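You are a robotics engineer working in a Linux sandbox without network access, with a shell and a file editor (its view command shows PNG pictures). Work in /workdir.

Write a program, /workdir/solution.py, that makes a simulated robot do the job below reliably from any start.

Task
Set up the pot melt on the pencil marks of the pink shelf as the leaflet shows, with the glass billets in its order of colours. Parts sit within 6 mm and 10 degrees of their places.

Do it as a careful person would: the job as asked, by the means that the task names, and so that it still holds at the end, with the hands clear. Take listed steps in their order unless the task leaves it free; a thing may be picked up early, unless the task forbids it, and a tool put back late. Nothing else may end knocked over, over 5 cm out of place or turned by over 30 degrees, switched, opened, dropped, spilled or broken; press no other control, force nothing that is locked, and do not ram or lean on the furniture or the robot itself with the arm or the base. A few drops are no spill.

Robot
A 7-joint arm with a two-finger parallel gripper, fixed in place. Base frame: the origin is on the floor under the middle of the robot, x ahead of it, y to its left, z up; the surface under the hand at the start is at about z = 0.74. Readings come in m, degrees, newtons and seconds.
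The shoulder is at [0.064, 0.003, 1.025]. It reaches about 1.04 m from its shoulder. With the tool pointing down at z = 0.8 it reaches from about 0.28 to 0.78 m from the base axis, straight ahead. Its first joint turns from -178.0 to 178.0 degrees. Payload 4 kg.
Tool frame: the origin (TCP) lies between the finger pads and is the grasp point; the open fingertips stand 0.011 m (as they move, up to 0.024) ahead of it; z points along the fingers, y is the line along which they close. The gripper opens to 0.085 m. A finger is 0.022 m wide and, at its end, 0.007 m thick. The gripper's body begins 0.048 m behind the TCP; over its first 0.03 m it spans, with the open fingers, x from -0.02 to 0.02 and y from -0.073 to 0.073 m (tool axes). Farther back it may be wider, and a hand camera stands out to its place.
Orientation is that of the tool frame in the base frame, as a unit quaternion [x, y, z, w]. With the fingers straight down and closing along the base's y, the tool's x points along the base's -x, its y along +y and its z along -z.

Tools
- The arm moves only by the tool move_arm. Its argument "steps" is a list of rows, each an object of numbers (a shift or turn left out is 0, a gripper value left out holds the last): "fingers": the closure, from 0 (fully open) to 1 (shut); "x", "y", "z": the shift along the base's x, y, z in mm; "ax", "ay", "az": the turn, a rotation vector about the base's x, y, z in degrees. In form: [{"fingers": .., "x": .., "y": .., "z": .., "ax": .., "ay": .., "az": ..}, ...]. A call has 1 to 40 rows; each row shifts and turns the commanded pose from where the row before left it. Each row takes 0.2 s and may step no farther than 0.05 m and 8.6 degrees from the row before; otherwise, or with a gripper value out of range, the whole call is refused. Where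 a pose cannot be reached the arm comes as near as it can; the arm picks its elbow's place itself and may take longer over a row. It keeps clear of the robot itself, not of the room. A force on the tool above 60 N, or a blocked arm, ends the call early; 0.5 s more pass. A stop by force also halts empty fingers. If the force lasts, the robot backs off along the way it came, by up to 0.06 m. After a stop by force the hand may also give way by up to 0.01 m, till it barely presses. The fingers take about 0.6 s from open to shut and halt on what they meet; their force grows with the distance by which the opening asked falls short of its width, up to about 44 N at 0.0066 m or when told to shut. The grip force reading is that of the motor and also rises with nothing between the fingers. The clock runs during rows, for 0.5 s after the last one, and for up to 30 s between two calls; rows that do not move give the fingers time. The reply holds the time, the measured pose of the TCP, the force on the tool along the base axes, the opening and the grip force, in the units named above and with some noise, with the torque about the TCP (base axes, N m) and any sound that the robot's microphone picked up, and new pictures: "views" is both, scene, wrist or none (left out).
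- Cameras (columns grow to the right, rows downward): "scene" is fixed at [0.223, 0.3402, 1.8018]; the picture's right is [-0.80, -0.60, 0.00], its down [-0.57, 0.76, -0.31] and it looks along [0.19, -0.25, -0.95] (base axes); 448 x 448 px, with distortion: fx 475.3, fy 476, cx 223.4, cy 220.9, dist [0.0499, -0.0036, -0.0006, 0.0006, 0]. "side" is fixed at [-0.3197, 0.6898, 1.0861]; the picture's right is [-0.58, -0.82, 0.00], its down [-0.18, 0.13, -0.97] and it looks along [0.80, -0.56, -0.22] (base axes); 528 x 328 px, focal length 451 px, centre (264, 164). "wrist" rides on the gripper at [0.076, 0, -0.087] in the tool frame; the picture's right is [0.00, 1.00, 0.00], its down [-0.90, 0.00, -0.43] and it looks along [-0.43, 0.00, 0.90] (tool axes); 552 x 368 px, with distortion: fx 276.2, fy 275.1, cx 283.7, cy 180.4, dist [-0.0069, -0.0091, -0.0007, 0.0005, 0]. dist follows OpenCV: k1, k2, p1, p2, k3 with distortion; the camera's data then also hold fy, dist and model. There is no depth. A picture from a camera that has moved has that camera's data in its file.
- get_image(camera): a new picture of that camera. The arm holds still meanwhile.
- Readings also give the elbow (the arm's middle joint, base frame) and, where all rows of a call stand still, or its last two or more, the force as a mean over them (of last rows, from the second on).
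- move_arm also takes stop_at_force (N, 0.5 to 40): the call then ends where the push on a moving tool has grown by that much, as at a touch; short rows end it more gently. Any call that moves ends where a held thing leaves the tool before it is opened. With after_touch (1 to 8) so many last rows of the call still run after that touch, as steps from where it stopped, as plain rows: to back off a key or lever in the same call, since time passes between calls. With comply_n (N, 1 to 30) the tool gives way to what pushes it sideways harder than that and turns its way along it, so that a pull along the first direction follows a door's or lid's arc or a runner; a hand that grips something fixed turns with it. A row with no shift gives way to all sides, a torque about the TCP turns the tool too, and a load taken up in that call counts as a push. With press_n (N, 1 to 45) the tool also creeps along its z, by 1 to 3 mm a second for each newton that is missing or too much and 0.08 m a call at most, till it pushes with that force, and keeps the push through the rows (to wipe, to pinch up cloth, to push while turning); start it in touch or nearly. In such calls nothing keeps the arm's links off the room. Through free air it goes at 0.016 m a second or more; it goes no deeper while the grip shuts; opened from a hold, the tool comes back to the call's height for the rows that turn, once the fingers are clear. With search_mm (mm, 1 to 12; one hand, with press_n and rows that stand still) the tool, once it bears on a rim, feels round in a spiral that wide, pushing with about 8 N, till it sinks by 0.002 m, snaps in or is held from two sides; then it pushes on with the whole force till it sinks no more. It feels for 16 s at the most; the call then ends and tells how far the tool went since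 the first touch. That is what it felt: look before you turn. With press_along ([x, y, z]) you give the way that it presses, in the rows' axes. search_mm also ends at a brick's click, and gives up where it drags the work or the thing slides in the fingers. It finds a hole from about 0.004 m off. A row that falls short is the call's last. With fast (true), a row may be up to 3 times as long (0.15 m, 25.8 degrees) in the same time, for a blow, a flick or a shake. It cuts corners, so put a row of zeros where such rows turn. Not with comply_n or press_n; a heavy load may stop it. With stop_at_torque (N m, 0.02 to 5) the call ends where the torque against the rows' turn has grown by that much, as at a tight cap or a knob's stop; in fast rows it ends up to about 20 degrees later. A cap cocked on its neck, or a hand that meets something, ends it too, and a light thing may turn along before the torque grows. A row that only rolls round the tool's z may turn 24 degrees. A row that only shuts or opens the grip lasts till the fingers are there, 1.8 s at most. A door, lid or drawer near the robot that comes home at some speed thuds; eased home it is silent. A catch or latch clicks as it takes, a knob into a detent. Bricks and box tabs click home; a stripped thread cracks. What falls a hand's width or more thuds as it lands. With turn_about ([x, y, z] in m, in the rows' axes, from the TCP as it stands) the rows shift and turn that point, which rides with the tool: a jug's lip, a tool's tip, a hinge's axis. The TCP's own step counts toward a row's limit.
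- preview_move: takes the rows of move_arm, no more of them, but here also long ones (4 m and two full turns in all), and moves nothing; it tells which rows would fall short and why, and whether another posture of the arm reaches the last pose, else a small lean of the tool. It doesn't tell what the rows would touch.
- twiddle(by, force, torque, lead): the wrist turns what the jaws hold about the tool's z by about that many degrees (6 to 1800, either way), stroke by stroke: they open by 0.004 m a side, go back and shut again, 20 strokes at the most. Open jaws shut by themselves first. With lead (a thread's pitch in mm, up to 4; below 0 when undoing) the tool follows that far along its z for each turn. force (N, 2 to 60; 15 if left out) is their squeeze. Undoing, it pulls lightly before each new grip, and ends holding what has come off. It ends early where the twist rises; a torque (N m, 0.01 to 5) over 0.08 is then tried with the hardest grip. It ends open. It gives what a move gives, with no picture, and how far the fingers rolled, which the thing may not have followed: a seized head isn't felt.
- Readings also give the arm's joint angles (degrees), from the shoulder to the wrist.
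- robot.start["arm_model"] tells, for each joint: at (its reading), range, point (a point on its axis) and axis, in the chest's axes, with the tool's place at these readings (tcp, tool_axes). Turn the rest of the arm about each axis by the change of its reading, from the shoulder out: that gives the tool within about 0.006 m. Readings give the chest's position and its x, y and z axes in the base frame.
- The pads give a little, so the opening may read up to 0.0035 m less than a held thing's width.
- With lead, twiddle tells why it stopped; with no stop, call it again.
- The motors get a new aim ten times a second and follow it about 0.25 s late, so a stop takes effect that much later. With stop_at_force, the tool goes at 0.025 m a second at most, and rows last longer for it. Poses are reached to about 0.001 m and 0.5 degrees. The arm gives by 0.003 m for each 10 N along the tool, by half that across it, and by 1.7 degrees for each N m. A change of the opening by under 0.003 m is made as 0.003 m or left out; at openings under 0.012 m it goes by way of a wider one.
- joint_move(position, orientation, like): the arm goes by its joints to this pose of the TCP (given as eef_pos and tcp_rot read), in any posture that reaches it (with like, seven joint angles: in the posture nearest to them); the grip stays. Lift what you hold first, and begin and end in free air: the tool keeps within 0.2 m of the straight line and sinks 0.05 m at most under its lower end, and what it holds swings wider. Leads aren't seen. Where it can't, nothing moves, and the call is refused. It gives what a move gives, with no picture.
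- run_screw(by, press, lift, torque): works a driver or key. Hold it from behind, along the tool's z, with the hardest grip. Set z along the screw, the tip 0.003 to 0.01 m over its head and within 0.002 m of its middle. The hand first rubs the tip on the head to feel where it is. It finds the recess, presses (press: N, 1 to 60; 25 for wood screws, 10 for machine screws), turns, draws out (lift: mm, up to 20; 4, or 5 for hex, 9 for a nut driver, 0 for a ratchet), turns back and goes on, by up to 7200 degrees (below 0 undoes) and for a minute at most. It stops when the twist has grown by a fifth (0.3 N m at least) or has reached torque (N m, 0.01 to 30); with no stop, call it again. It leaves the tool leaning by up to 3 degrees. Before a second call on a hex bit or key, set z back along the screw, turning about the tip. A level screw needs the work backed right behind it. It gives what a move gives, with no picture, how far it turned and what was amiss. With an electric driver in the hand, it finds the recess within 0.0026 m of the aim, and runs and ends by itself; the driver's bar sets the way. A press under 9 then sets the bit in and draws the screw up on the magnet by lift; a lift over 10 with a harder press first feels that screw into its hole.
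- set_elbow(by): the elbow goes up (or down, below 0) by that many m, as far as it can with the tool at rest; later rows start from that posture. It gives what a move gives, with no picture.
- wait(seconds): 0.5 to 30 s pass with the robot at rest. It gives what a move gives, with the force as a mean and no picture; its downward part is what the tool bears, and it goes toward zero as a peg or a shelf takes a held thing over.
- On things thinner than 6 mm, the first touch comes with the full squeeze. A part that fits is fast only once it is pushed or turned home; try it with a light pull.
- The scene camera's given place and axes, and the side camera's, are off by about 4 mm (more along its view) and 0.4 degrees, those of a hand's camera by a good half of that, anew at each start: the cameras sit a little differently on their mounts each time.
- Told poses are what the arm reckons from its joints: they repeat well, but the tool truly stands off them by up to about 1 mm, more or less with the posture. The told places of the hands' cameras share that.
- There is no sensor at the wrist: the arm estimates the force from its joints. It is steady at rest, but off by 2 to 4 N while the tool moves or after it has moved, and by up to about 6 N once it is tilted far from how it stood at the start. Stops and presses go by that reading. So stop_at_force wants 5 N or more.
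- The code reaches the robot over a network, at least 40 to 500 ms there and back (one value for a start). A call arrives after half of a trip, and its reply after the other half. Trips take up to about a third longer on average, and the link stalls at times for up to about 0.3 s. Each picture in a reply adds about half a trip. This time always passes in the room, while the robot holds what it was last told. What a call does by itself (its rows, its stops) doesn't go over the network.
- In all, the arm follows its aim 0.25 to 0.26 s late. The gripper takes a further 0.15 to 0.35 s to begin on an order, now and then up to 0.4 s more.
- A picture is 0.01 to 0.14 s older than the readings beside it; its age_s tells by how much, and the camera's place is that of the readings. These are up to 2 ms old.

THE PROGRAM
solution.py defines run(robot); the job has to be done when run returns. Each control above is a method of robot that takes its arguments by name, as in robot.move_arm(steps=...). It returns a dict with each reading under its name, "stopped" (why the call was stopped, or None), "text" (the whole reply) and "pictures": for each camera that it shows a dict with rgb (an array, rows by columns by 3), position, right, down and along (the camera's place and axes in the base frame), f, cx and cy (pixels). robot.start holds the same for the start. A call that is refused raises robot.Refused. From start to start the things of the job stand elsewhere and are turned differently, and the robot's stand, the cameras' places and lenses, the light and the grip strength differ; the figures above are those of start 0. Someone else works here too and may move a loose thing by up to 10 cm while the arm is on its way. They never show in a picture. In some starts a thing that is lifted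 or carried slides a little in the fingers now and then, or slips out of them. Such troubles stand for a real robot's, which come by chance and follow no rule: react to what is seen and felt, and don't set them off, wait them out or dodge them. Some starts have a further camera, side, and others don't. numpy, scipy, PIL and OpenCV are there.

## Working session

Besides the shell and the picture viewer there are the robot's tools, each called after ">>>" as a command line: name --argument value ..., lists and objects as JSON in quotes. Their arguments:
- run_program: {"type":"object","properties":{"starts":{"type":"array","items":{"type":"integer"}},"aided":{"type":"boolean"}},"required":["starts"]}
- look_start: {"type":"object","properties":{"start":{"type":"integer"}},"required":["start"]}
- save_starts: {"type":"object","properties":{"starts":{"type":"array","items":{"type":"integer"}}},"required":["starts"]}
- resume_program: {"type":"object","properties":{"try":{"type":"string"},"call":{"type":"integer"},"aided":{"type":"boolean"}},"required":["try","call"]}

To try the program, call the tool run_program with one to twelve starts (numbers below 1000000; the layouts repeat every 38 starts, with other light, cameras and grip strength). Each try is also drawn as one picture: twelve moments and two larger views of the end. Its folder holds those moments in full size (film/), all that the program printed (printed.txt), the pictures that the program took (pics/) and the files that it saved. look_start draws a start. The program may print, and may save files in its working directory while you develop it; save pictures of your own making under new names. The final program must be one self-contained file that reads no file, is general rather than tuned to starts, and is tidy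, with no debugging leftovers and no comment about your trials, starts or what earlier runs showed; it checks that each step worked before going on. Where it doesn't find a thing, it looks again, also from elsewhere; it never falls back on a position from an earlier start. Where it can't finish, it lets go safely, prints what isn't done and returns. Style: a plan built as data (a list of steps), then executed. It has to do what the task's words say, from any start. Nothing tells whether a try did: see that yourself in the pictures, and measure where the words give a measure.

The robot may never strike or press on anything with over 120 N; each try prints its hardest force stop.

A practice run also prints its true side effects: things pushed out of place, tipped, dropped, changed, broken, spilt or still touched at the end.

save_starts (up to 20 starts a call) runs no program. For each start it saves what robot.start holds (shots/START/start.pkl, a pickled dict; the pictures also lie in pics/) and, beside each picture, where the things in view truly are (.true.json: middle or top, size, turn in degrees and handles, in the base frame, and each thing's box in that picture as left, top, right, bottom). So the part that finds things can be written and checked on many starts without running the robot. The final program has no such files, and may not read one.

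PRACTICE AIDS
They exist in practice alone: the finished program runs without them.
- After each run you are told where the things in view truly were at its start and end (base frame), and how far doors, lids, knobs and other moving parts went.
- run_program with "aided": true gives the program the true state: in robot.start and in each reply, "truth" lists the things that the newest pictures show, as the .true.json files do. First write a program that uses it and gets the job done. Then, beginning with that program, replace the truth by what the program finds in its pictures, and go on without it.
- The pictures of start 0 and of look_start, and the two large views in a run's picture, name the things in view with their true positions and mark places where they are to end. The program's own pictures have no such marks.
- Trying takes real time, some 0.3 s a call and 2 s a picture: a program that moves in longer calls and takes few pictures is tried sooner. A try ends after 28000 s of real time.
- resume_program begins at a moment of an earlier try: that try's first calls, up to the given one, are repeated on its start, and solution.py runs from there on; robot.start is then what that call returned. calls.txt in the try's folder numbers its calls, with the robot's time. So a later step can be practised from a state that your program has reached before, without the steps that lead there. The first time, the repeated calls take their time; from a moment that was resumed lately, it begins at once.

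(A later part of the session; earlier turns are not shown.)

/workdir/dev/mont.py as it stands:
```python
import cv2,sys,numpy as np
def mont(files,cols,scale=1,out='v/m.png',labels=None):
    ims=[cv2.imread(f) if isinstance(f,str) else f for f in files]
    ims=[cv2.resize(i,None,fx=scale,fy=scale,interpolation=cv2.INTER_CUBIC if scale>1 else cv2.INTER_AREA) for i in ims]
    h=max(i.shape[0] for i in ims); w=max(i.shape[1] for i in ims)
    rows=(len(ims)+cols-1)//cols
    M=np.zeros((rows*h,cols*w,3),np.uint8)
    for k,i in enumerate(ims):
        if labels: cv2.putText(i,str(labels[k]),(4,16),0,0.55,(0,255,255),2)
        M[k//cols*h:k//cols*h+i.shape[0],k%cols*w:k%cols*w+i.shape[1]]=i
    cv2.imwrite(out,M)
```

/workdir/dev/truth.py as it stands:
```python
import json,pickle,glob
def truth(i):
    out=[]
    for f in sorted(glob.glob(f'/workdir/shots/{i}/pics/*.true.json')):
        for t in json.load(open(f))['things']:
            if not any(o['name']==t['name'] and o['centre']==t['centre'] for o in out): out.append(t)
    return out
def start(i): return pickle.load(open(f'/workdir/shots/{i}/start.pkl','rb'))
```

View /workdir/v/m2.png

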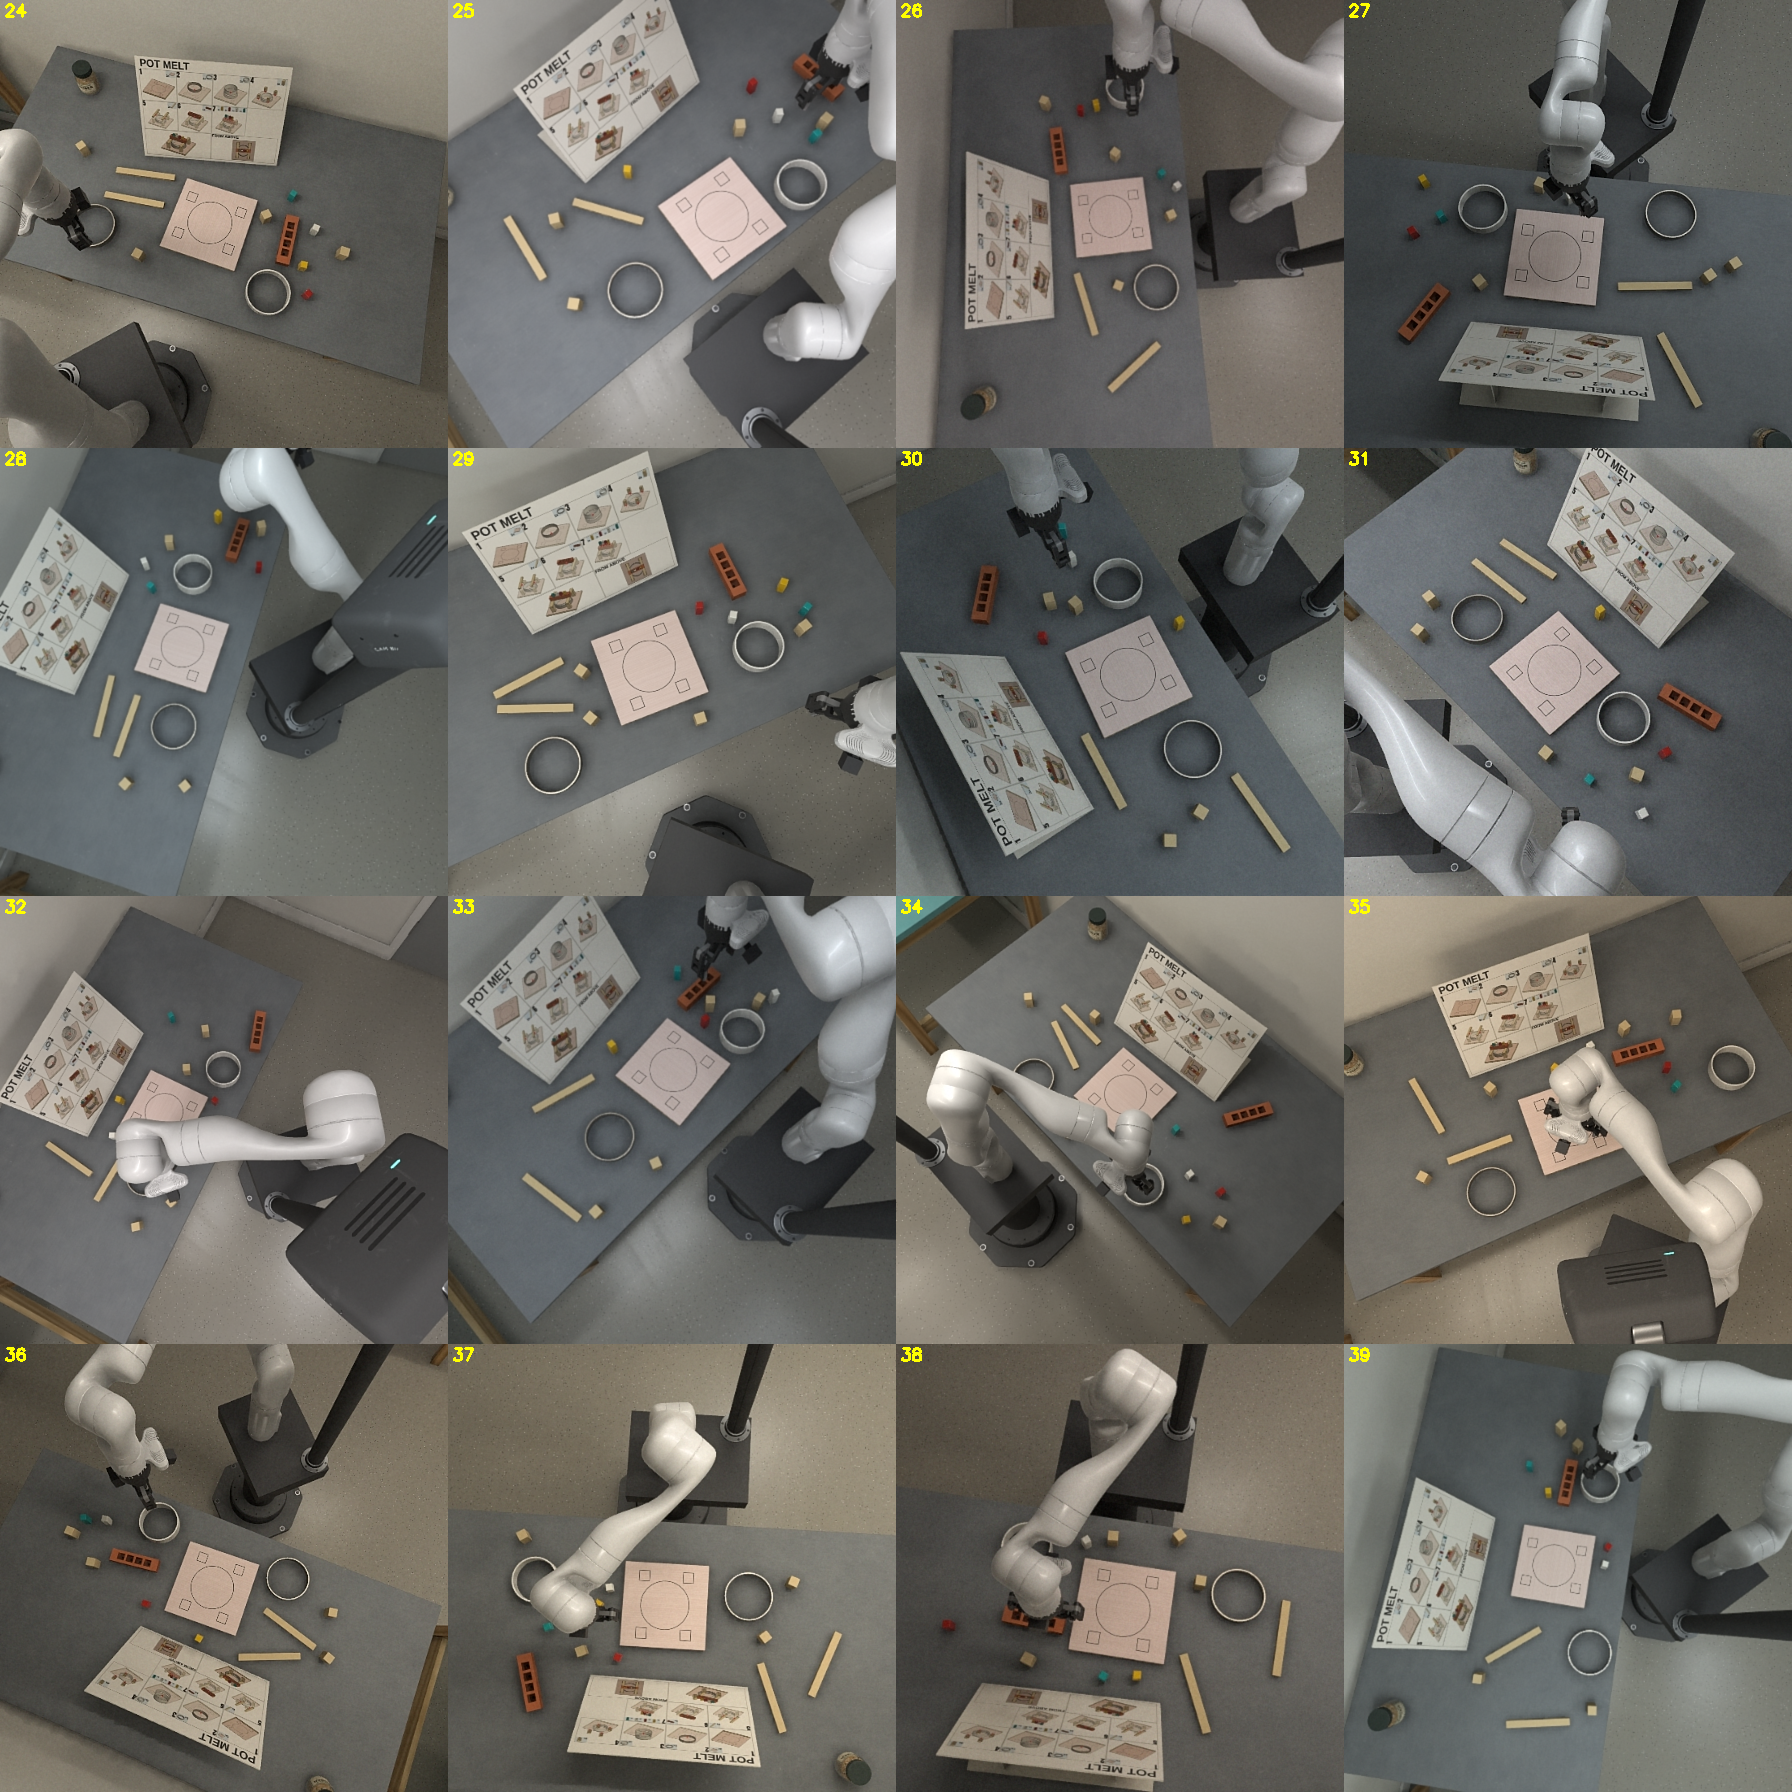

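View /workdir/v/m3.png

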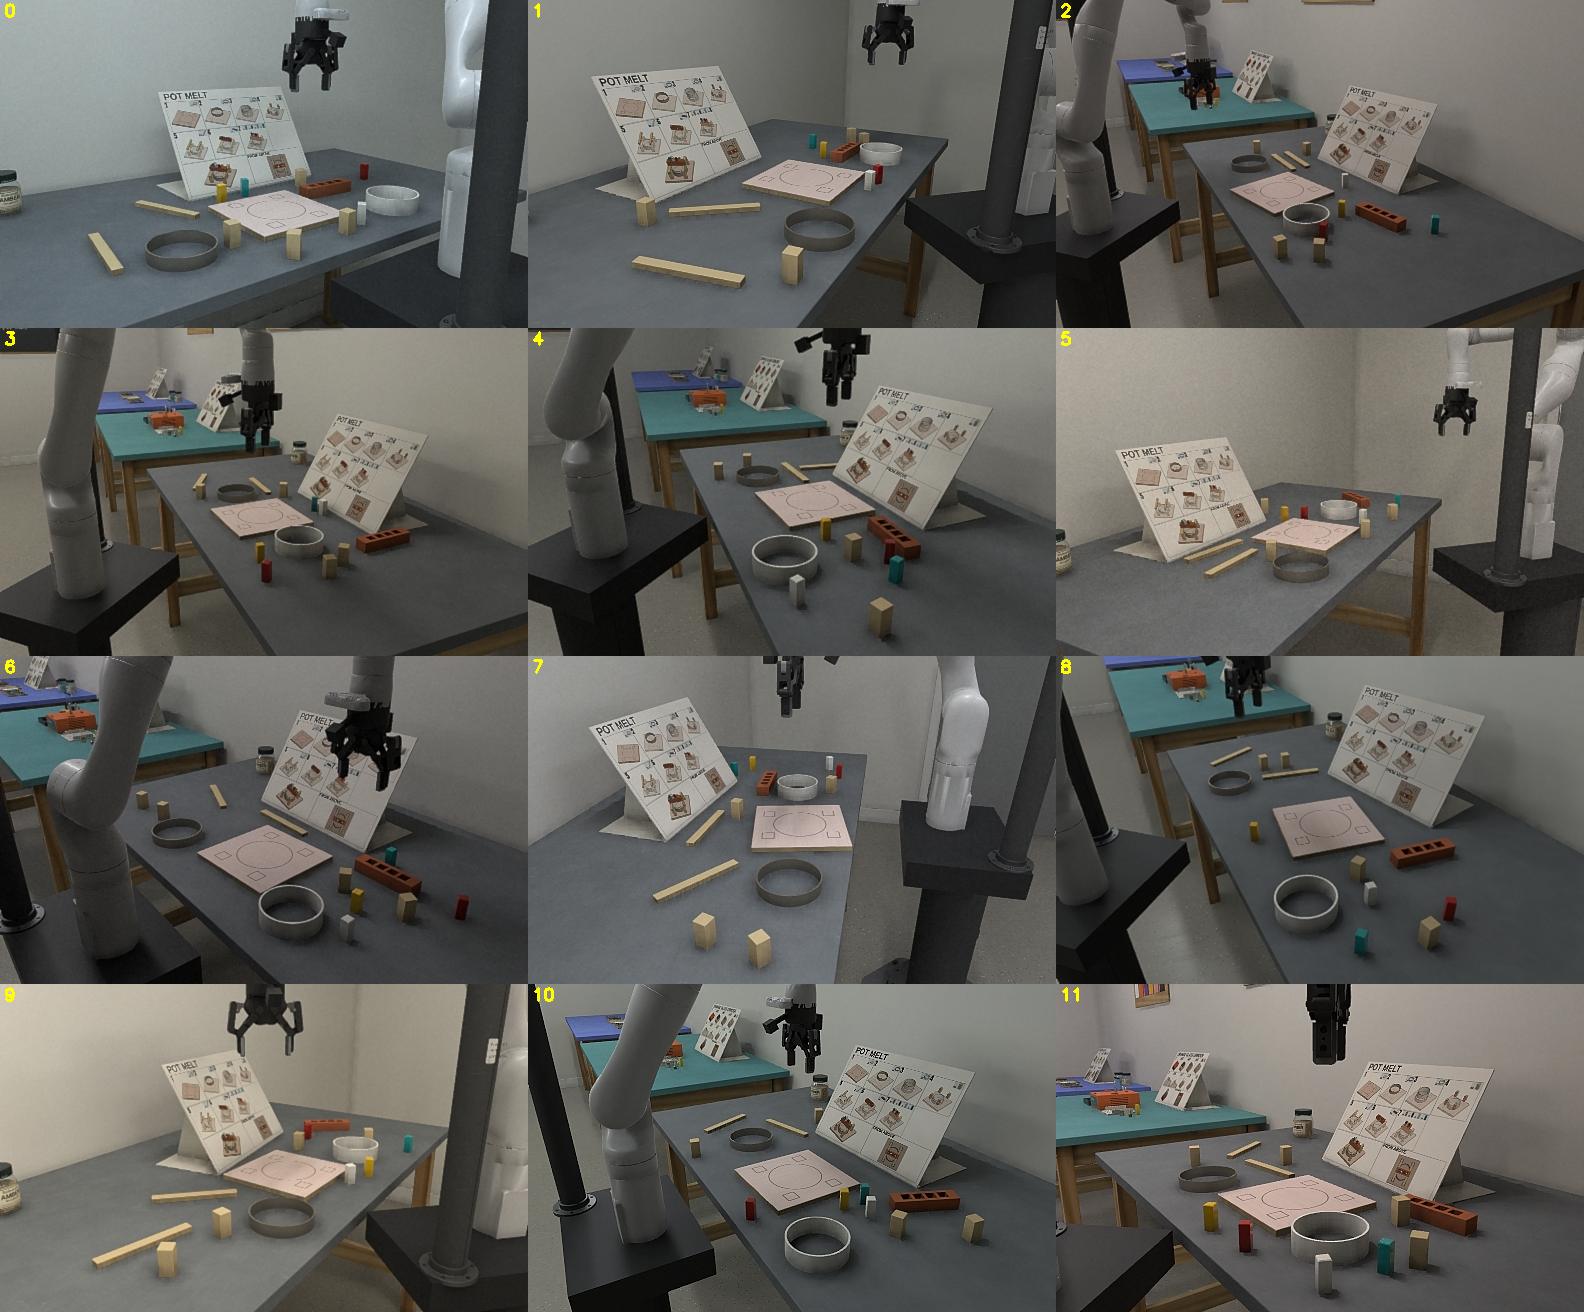

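```bash
cd /workdir; cat > solution.py <<'E'
import numpy as np, cv2, pickle
from scipy.spatial.transform import Rotation as Rot
CAMP=np.array([0.076,0,-0.087])
def goto(robot,st,p,R,**kw):
    p0=np.array(st['eef_pos']);R0=Rot.from_quat(st['tcp_rot'])
    d=(np.array(p)-p0)*1000; rv=np.degrees((R*R0.inv()).as_rotvec())
    n=int(max(1,np.ceil(np.linalg.norm(d)/40),np.ceil(np.linalg.norm(rv)/8)))
    row=dict(x=d[0]/n,y=d[1]/n,z=d[2]/n,ax=rv[0]/n,ay=rv[1]/n,az=rv[2]/n)
    return robot.move_arm(steps=[row]*n,**kw)
def run(robot):
    st=robot.start
    print([k for k in dir(robot) if not k.startswith('_')])
    L=[t for t in st['truth'] if 'leaflet' in t['name']][0]
    c=np.array(L['centre']); a=np.radians(L['yaw']+90)
    fw=np.array([np.cos(a),np.sin(a),0]); left=np.array([-np.sin(a),np.cos(a),0])
    t=np.radians(35)
    up=fw*np.sin(t)+np.array([0,0,np.cos(t)]); n=-fw*np.cos(t)+np.array([0,0,np.sin(t)])
    R=Rot.from_rotvec([0,0,a])*Rot.from_rotvec([0,-np.radians(30),0])*Rot.from_quat([0,1,0,0])
    for (u,v,d) in [(0,0.1,0.33),(0.1,0.12,0.19),(-0.1,0.12,0.19),(-0.1,0.04,0.18),(-0.05,0.0,0.17),(0.1,0.0,0.18),(0.1,-0.04,0.19),(-0.1,-0.04,0.19)]:
        cam=c+left*u+up*v+n*d
        st=goto(robot,st,cam-R.apply(CAMP),R)
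        r=robot.get_image(camera='wrist')
        print(st['text'])
    print(r['text'], r.keys())
    st=goto(robot,st,[0.45,0.1,1.0],Rot.from_quat([0,1,0,0]),views='both')
    print(robot.preview_move(steps=[dict(x=400,z=-200)]))
    print(robot.preview_move(steps=[dict(az=170),dict(az=170)]))
E
```

```text
(no output)
```

>>> run_program --starts '[0]' --aided true

```text
start 0: the program ran to its end; ended at 15 s after 19 calls; force stops 0; side effects: none; picture: runs/004_start0/film.png
truly, at the start (base frame, m): marked melt shelf middle [0.465, 0.1, 0.747], turned -90.0 degrees; steel melt ring middle [0.387, 0.371, 0.752], turned -89.0 degrees; fibre liner middle [0.349, -0.159, 0.759], turned -24.0 degrees; square shelf prop middle [0.266, 0.209, 0.765], turned -136.0 degrees; square shelf prop middle [0.373, 0.274, 0.765], turned -2.0 degrees; square shelf prop middle [0.293, 0.048, 0.765], turned -175.0 degrees; square shelf prop middle [0.619, -0.101, 0.765], turned -108.0 degrees; bridge bar middle [0.633, 0.295, 0.746], turned -66.0 degrees; bridge bar middle [0.472, 0.485, 0.746], turned -93.0 degrees; four-well crucible middle [0.524, -0.108, 0.755], turned -93.0 degrees; teal glass billet middle [0.631, 0.078, 0.764], turned -19.0 degrees; white glass billet middle [0.313, -0.016, 0.764], turned 132.0 degrees; red glass billet middle [0.569, -0.303, 0.764], turned 98.0 degrees; yellow glass billet middle [0.617, 0.155, 0.764], turned -174.0 degrees; pot melt leaflet middle [0.774, 0.013, 0.873], turned -87.0 degrees
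truly, at the end (base frame, m): marked melt shelf middle [0.465, 0.1, 0.747], turned -90.0 degrees; steel melt ring middle [0.387, 0.371, 0.752], turned -89.0 degrees; fibre liner middle [0.349, -0.159, 0.759], turned -24.0 degrees; square shelf prop middle [0.266, 0.209, 0.765], turned -136.0 degrees; square shelf prop middle [0.373, 0.274, 0.765], turned -2.0 degrees; square shelf prop middle [0.293, 0.048, 0.765], turned -175.0 degrees; square shelf prop middle [0.619, -0.101, 0.765], turned -108.0 degrees; bridge bar middle [0.633, 0.295, 0.746], turned -66.0 degrees; bridge bar middle [0.472, 0.485, 0.746], turned -93.0 degrees; four-well crucible middle [0.524, -0.108, 0.755], turned -93.0 degrees; teal glass billet middle [0.631, 0.078, 0.764], turned -19.0 degrees; white glass billet middle [0.313, -0.016, 0.764], turned 132.0 degrees; red glass billet middle [0.569, -0.303, 0.764], turned 98.0 degrees; yellow glass billet middle [0.617, 0.155, 0.764], turned -174.0 degrees; pot melt leaflet middle [0.774, 0.013, 0.873], turned -87.0 degrees
 shoulder); short by 0.002 m and 91.0 degrees; another posture of the arm reaches the last pose)', 'would fall short': 'row 1, 2 (row 1: joint 6, 7 at its end (1 is at the shoulder); short by 0.002 m and 91.0 degrees; another posture of the arm reaches the last pose)', 'truth': [{'name': 'marked melt shelf', 'centre': [0.465, 0.1, 0.747], 'size': [0.23, 0.23, 0.014], 'yaw': -90.0, 'tilt': 0, 'foot_top_z': [0.74, 0.754]}, {'name': 'steel melt ring', 'centre': [0.387, 0.371, 0.752], 'size': [0.13, 0.13, 0.025], 'yaw': -89.0, 'tilt': 0, 'foot_top_z': [0.74, 0.765]}, {'name': 'fibre liner', 'centre': [0.349, -0.159, 0.759], 'size': [0.122, 0.122, 0.038], 'yaw': -24.0, 'tilt': 0, 'foot_top_z': [0.74, 0.778]}, {'name': 'square shelf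 prop', 'centre': [0.266, 0.209, 0.765], 'size': [0.025, 0.025, 0.05], 'yaw': -136.0, 'tilt': 0, 'foot_top_z': [0.74, 0.79]}, {'name': 'square shelf prop', 'centre': [0.373, 0.274, 0.765], 'size': [0.025, 0.025, 0.05], 'yaw': -2.0, 'tilt': 0, 'foot_top_z': [0.74, 0.79]}, {'name': 'square shelf prop', 'centre': [0.293, 0.048, 0.765], 'size': [0.025, 0.025, 0.05], 'yaw': -175.0, 'tilt': 0, 'foot_top_z': [0.74, 0.79]}, {'name': 'square shelf prop', 'centre': [0.619, -0.101, 0.765], 'size': [0.025, 0.025, 0.05], 'yaw': -108.0, 'tilt': 0, 'foot_top_z': [0.74, 0.79]}, {'name': 'bridge bar', 'centre': [0.633, 0.295, 0.746], 'size': [0.02, 0.185, 0.012], 'yaw': -66.0, 'tilt': 0, 'foot_top_z': [0.74, 0.752]}, {'name': 'bridge bar', 'centre': [0.472, 0.485, 0.746], 'size': [0.02, 0.185, 0.012], 'yaw': -93.0, 'tilt': 0, 'foot_top_z': [0.74, 0.752]}, {'name': 'four-well crucible', 'centre': [0.524, -0.108, 0.755], 'size': [0.148, 0.038, 0.03], 'yaw': -93.0, 'tilt': 0, 'foot_top_z': [0.74, 0.77]}, {'name': 'teal glass billet', 'centre': [0.631, 0.078, 0.764], 'size': [0.018, 0.018, 0.048], 'yaw': -19.0, 'tilt': 0, 'foot_top_z': [0.74, 0.788]}, {'name': 'white glass billet', 'centre': [0.313, -0.016, 0.764], 'size': [0.018, 0.018, 0.048], 'yaw': 132.0, 'tilt': 0, 'foot_top_z': [0.74, 0.788]}, {'name': 'red glass billet', 'centre': [0.569, -0.303, 0.764], 'size': [0.018, 0.018, 0.048], 'yaw': 98.0, 'tilt': 0, 'foot_top_z': [0.74, 0.788]}, {'name': 'yellow glass billet', 'centre': [0.617, 0.155, 0.764], 'size': [0.018, 0.018, 0.048], 'yaw': -174.0, 'tilt': 0, 'foot_top_z': [0.74, 0.788]}, {'name': 'pot melt leaflet', 'centre': [0.774, 0.013, 0.873], 'size': [0.42, 0.193, 0.265], 'yaw': -87.0, 'tilt': 0, 'foot_top_z': [0.74, 1.005]}], 'pictures': {}}
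```

```bash
cd /workdir; ls runs/004_start0 runs/004_start0/pics; cut -c1-300 runs/004_start0/printed.txt | head -40; cut -c1-200 runs/004_start0/calls.txt | head -5; python3 -c "
import sys,glob; sys.path.insert(0,'dev')
from mont import *
fs=sorted(glob.glob('runs/004_start0/pics/*wrist.png'))
print(fs)
ims=[cv2.imread(f)[::-1,::-1].copy() for f in fs]
mont(ims[:9],3,1,'v/m1.png')
"
```

```text
runs/004_start0:
calls.txt
film
film.png
pics
printed.txt
solution.py

runs/004_start0/pics:
000_scene.json
000_scene.png
000_side.json
000_side.png
000_wrist.json
000_wrist.png
002_wrist.json
002_wrist.png
004_wrist.json
004_wrist.png
007_wrist.json
007_wrist.png
009_wrist.json
009_wrist.png
011_wrist.json
011_wrist.png
013_wrist.json
013_wrist.png
015_wrist.json
015_wrist.png
018_wrist.json
018_wrist.png
019_scene.json
019_scene.png
019_wrist.json
019_wrist.png
['Refused', 'start']
time_s: 1.9
eef_pos: [0.6703, 0.0078, 1.1069]
tcp_rot: [-0.023, 0.966, 0.007, 0.256]
contact_force: [0.6, 0.0, -0.8]
wrist_torque: [-0.15, 0.05, -0.16]
finger_gap: 0.0853
grasp_force: 0.0
joint angles: [135.7, -47.0, 86.2, 79.3, 65.9, 76.4, 141.8]
elbow: [0.2849, -0.204, 1.3161]
joints allow a turn about the tool's z of: [360.0, -30.0]
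chest position: [-0.0001, 0.0, 1.0248]
chest axes: [[1.0, 0.0, 0.0001], [0.0, 1.0, 0.0], [-0.0001, 0.0, 1.0]]
time_s: 3.6
eef_pos: [0.7915, 0.1141, 1.0421]
tcp_rot: [-0.026, 0.965, 0.005, 0.26]
contact_force: [2.3, -0.7, -0.8]
wrist_torque: [0.02, 0.22, 0.03]
finger_gap: 0.0853
grasp_force: 0.1
joint angles: [162.6, -57.8, 100.2, 57.3, 75.8, 75.2, 142.5]
elbow: [0.4012, -0.0928, 1.2539]
joints allow a turn about the tool's z of: [330.0, -30.0]
chest position: [-0.0001, 0.0, 1.0248]
chest axes: [[1.0, 0.0, 0.0], [0.0, 1.0, 0.0], [0.0, 0.0, 1.0]]
time_s: 5.5
eef_pos: [0.8014, -0.0857, 1.0432]
tcp_rot: [-0.029, 0.965, 0.01, 0.259]
contact_force: [0.1, -0.6, 0.0]
wrist_torque: [0.05, 0.02, 0.11]
finger_gap: 0.0853
grasp_force: 0.1
joint angles: [143.9, -61.1, 94.0, 54.6, 72.4, 74.4, 162.7]
elbow: [0.3622, -0.2062, 1.2331]
joints allow a turn about the tool's z of: [360.0, -10.0]
chest position: [-0.0001, 0.0, 1.0248]
chest axes: [[1.0, 0.0, 0.0], [0.0, 1.0, 0.0], [0.0, 0.0, 1.0]]
time_s: 6.7
eef_pos: [0.7636, -0.0884, 0.9711]
tcp_rot: [-0.022, 0.965, 0.005, 0.26]
1 1.9 s move_arm
2 2.0 s get_image
3 3.6 s move_arm
4 3.7 s get_image
5 5.5 s move_arm
['runs/004_start0/pics/000_wrist.png', 'runs/004_start0/pics/002_wrist.png', 'runs/004_start0/pics/004_wrist.png', 'runs/004_start0/pics/007_wrist.png', 'runs/004_start0/pics/009_wrist.png', 'runs/004_start0/pics/011_wrist.png', 'runs/004_start0/pics/013_wrist.png', 'runs/004_start0/pics/015_wrist.png', 'runs/004_start0/pics/018_wrist.png', 'runs/004_start0/pics/019_wrist.png']
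```

View /workdir/v/m1.png

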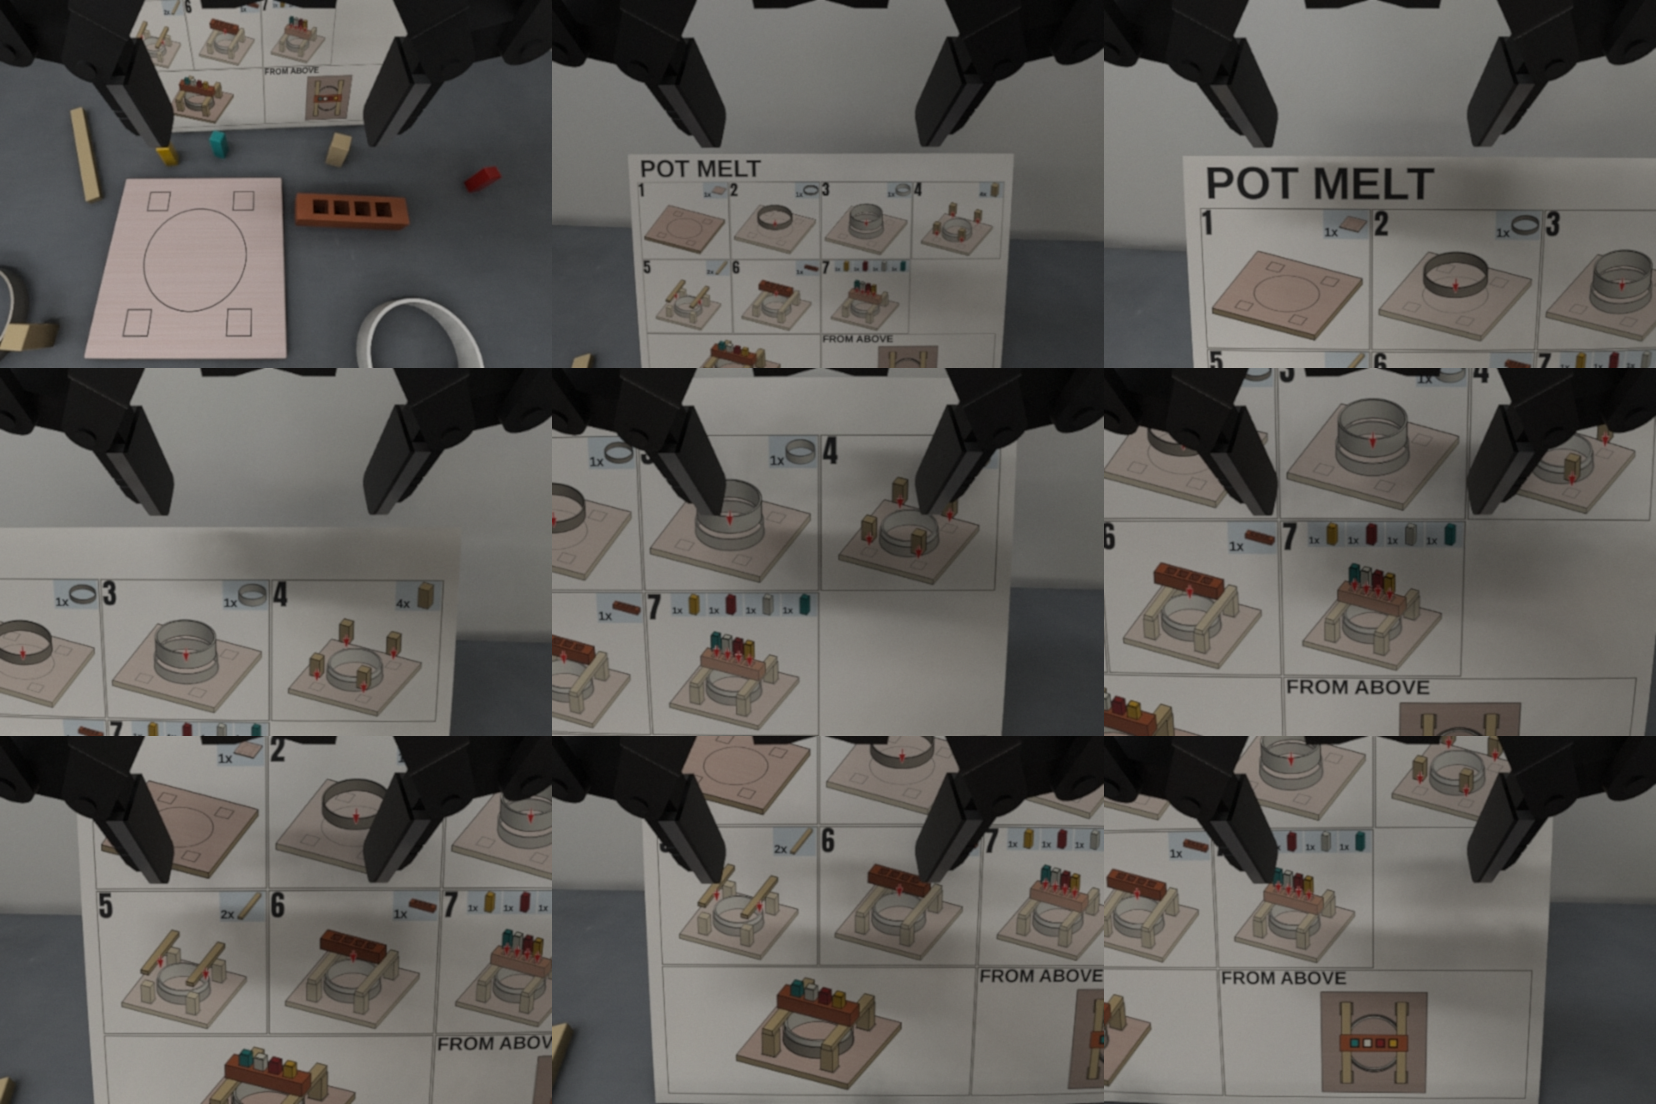

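View /workdir/runs/004_start0/film.png

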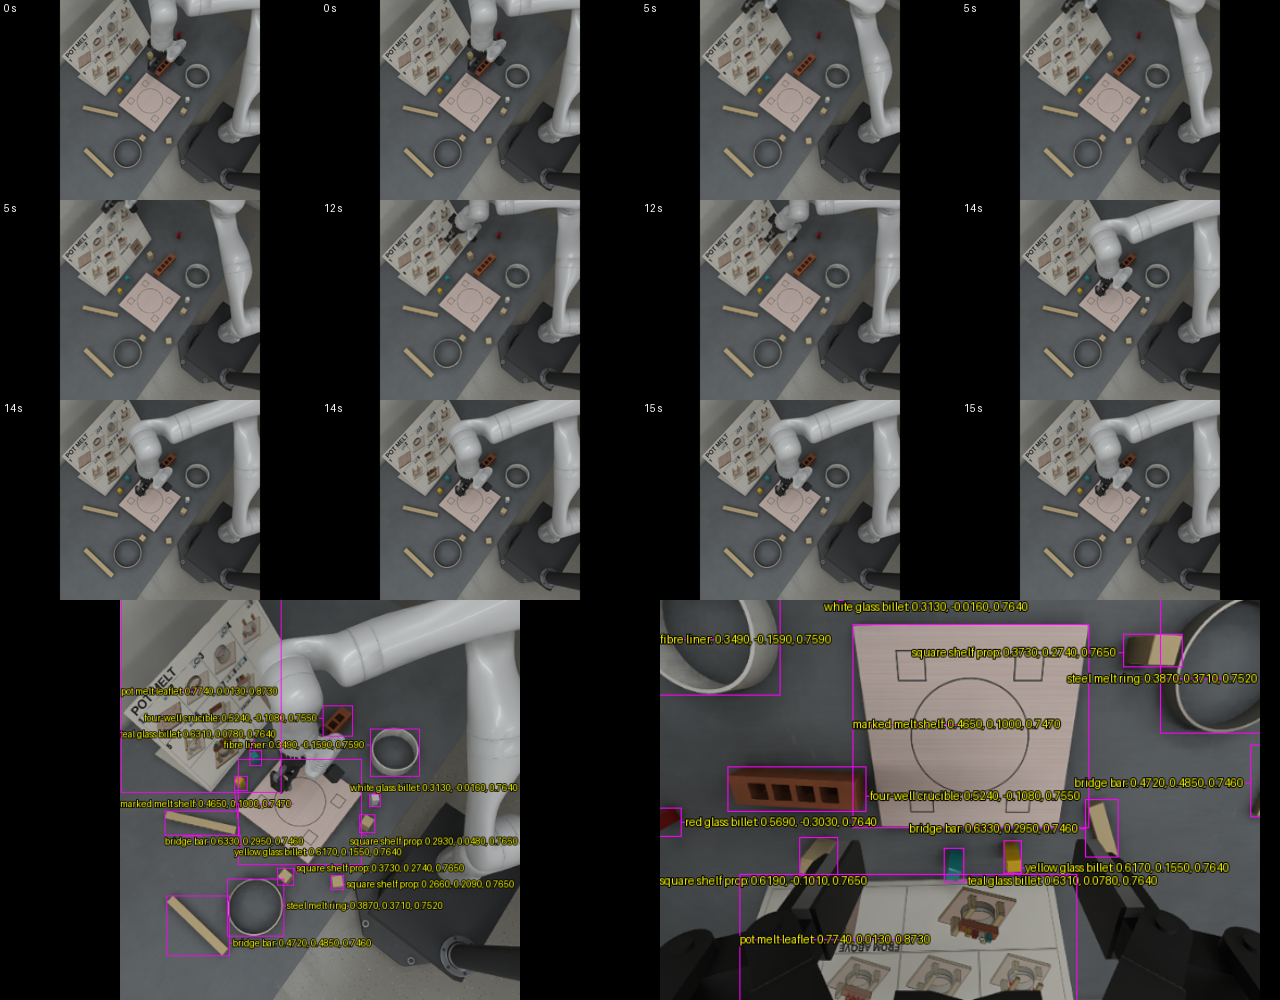

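```bash
cd /workdir; python3 - <<'E'
import sys; sys.path.insert(0,'dev')
from mont import *
def crop(f,x0,y0,x1,y1,s):
    im=cv2.imread(f)[::-1,::-1][y0:y1,x0:x1]
    im=np.clip(im*1.8,0,255).astype(np.uint8)
    return cv2.resize(im,None,fx=s,fy=s,interpolation=cv2.INTER_CUBIC)
d='runs/004_start0/pics/'
mont([crop(d+'018_wrist.png',190,245,350,365,4),crop(d+'015_wrist.png',185,235,355,365,4),crop(d+'011_wrist.png',185,150,365,310,3.5),crop(d+'011_wrist.png',185,10,365,150,3.5)],2,1,'v/m1.png')
# rectify the leaflet from scene pictures in other starts
from truth import *
def project(c,P):
    d=P-np.array(c['position']); z=d@np.array(c['along']); x=d@np.array(c['right'])/z; y=d@np.array(c['down'])/z
    k=c.get('dist',[0]*5); r2=x*x+y*y; g=1+k[0]*r2+k[1]*r2*r2+k[4]*r2**3
    xd=x*g+2*k[2]*x*y+k[3]*(r2+2*x*x); yd=y*g+k[2]*(r2+2*y*y)+2*k[3]*x*y
    return np.stack([c['f']*xd+c['cx'],c.get('fy',c['f'])*yd+c['cy']],-1)
ims=[];lab=[]
for i in range(40):
    L=[t for t in truth(i) if 'leaflet' in t['name']]
    if not L: continue
    L=L[0]; s=start(i)
    c=np.array(L['centre']); a=np.radians(L['yaw']+90)
    fw=np.array([np.cos(a),np.sin(a),0]); left=np.array([-np.sin(a),np.cos(a),0])
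    t=np.radians(35)
    up=fw*np.sin(t)+np.array([0,0,np.cos(t)])
    u,v=np.meshgrid(np.arange(0.02,-0.18,-0.0006),np.arange(0.07,-0.18,-0.0006))
    P=c+u[...,None]*left+v[...,None]*up
    best=s['pictures']['wrist' if i in (0,3,4,7,8,10) else 'side']
    uv=project(best,P).astype(np.float32)
    ims.append(cv2.remap(best['rgb'][...,::-1].copy(),uv[...,0],uv[...,1],cv2.INTER_CUBIC));lab.append(i)
mont(ims,6,0.8,'v/m2.png',lab)
E
```

```text
(no output)
```

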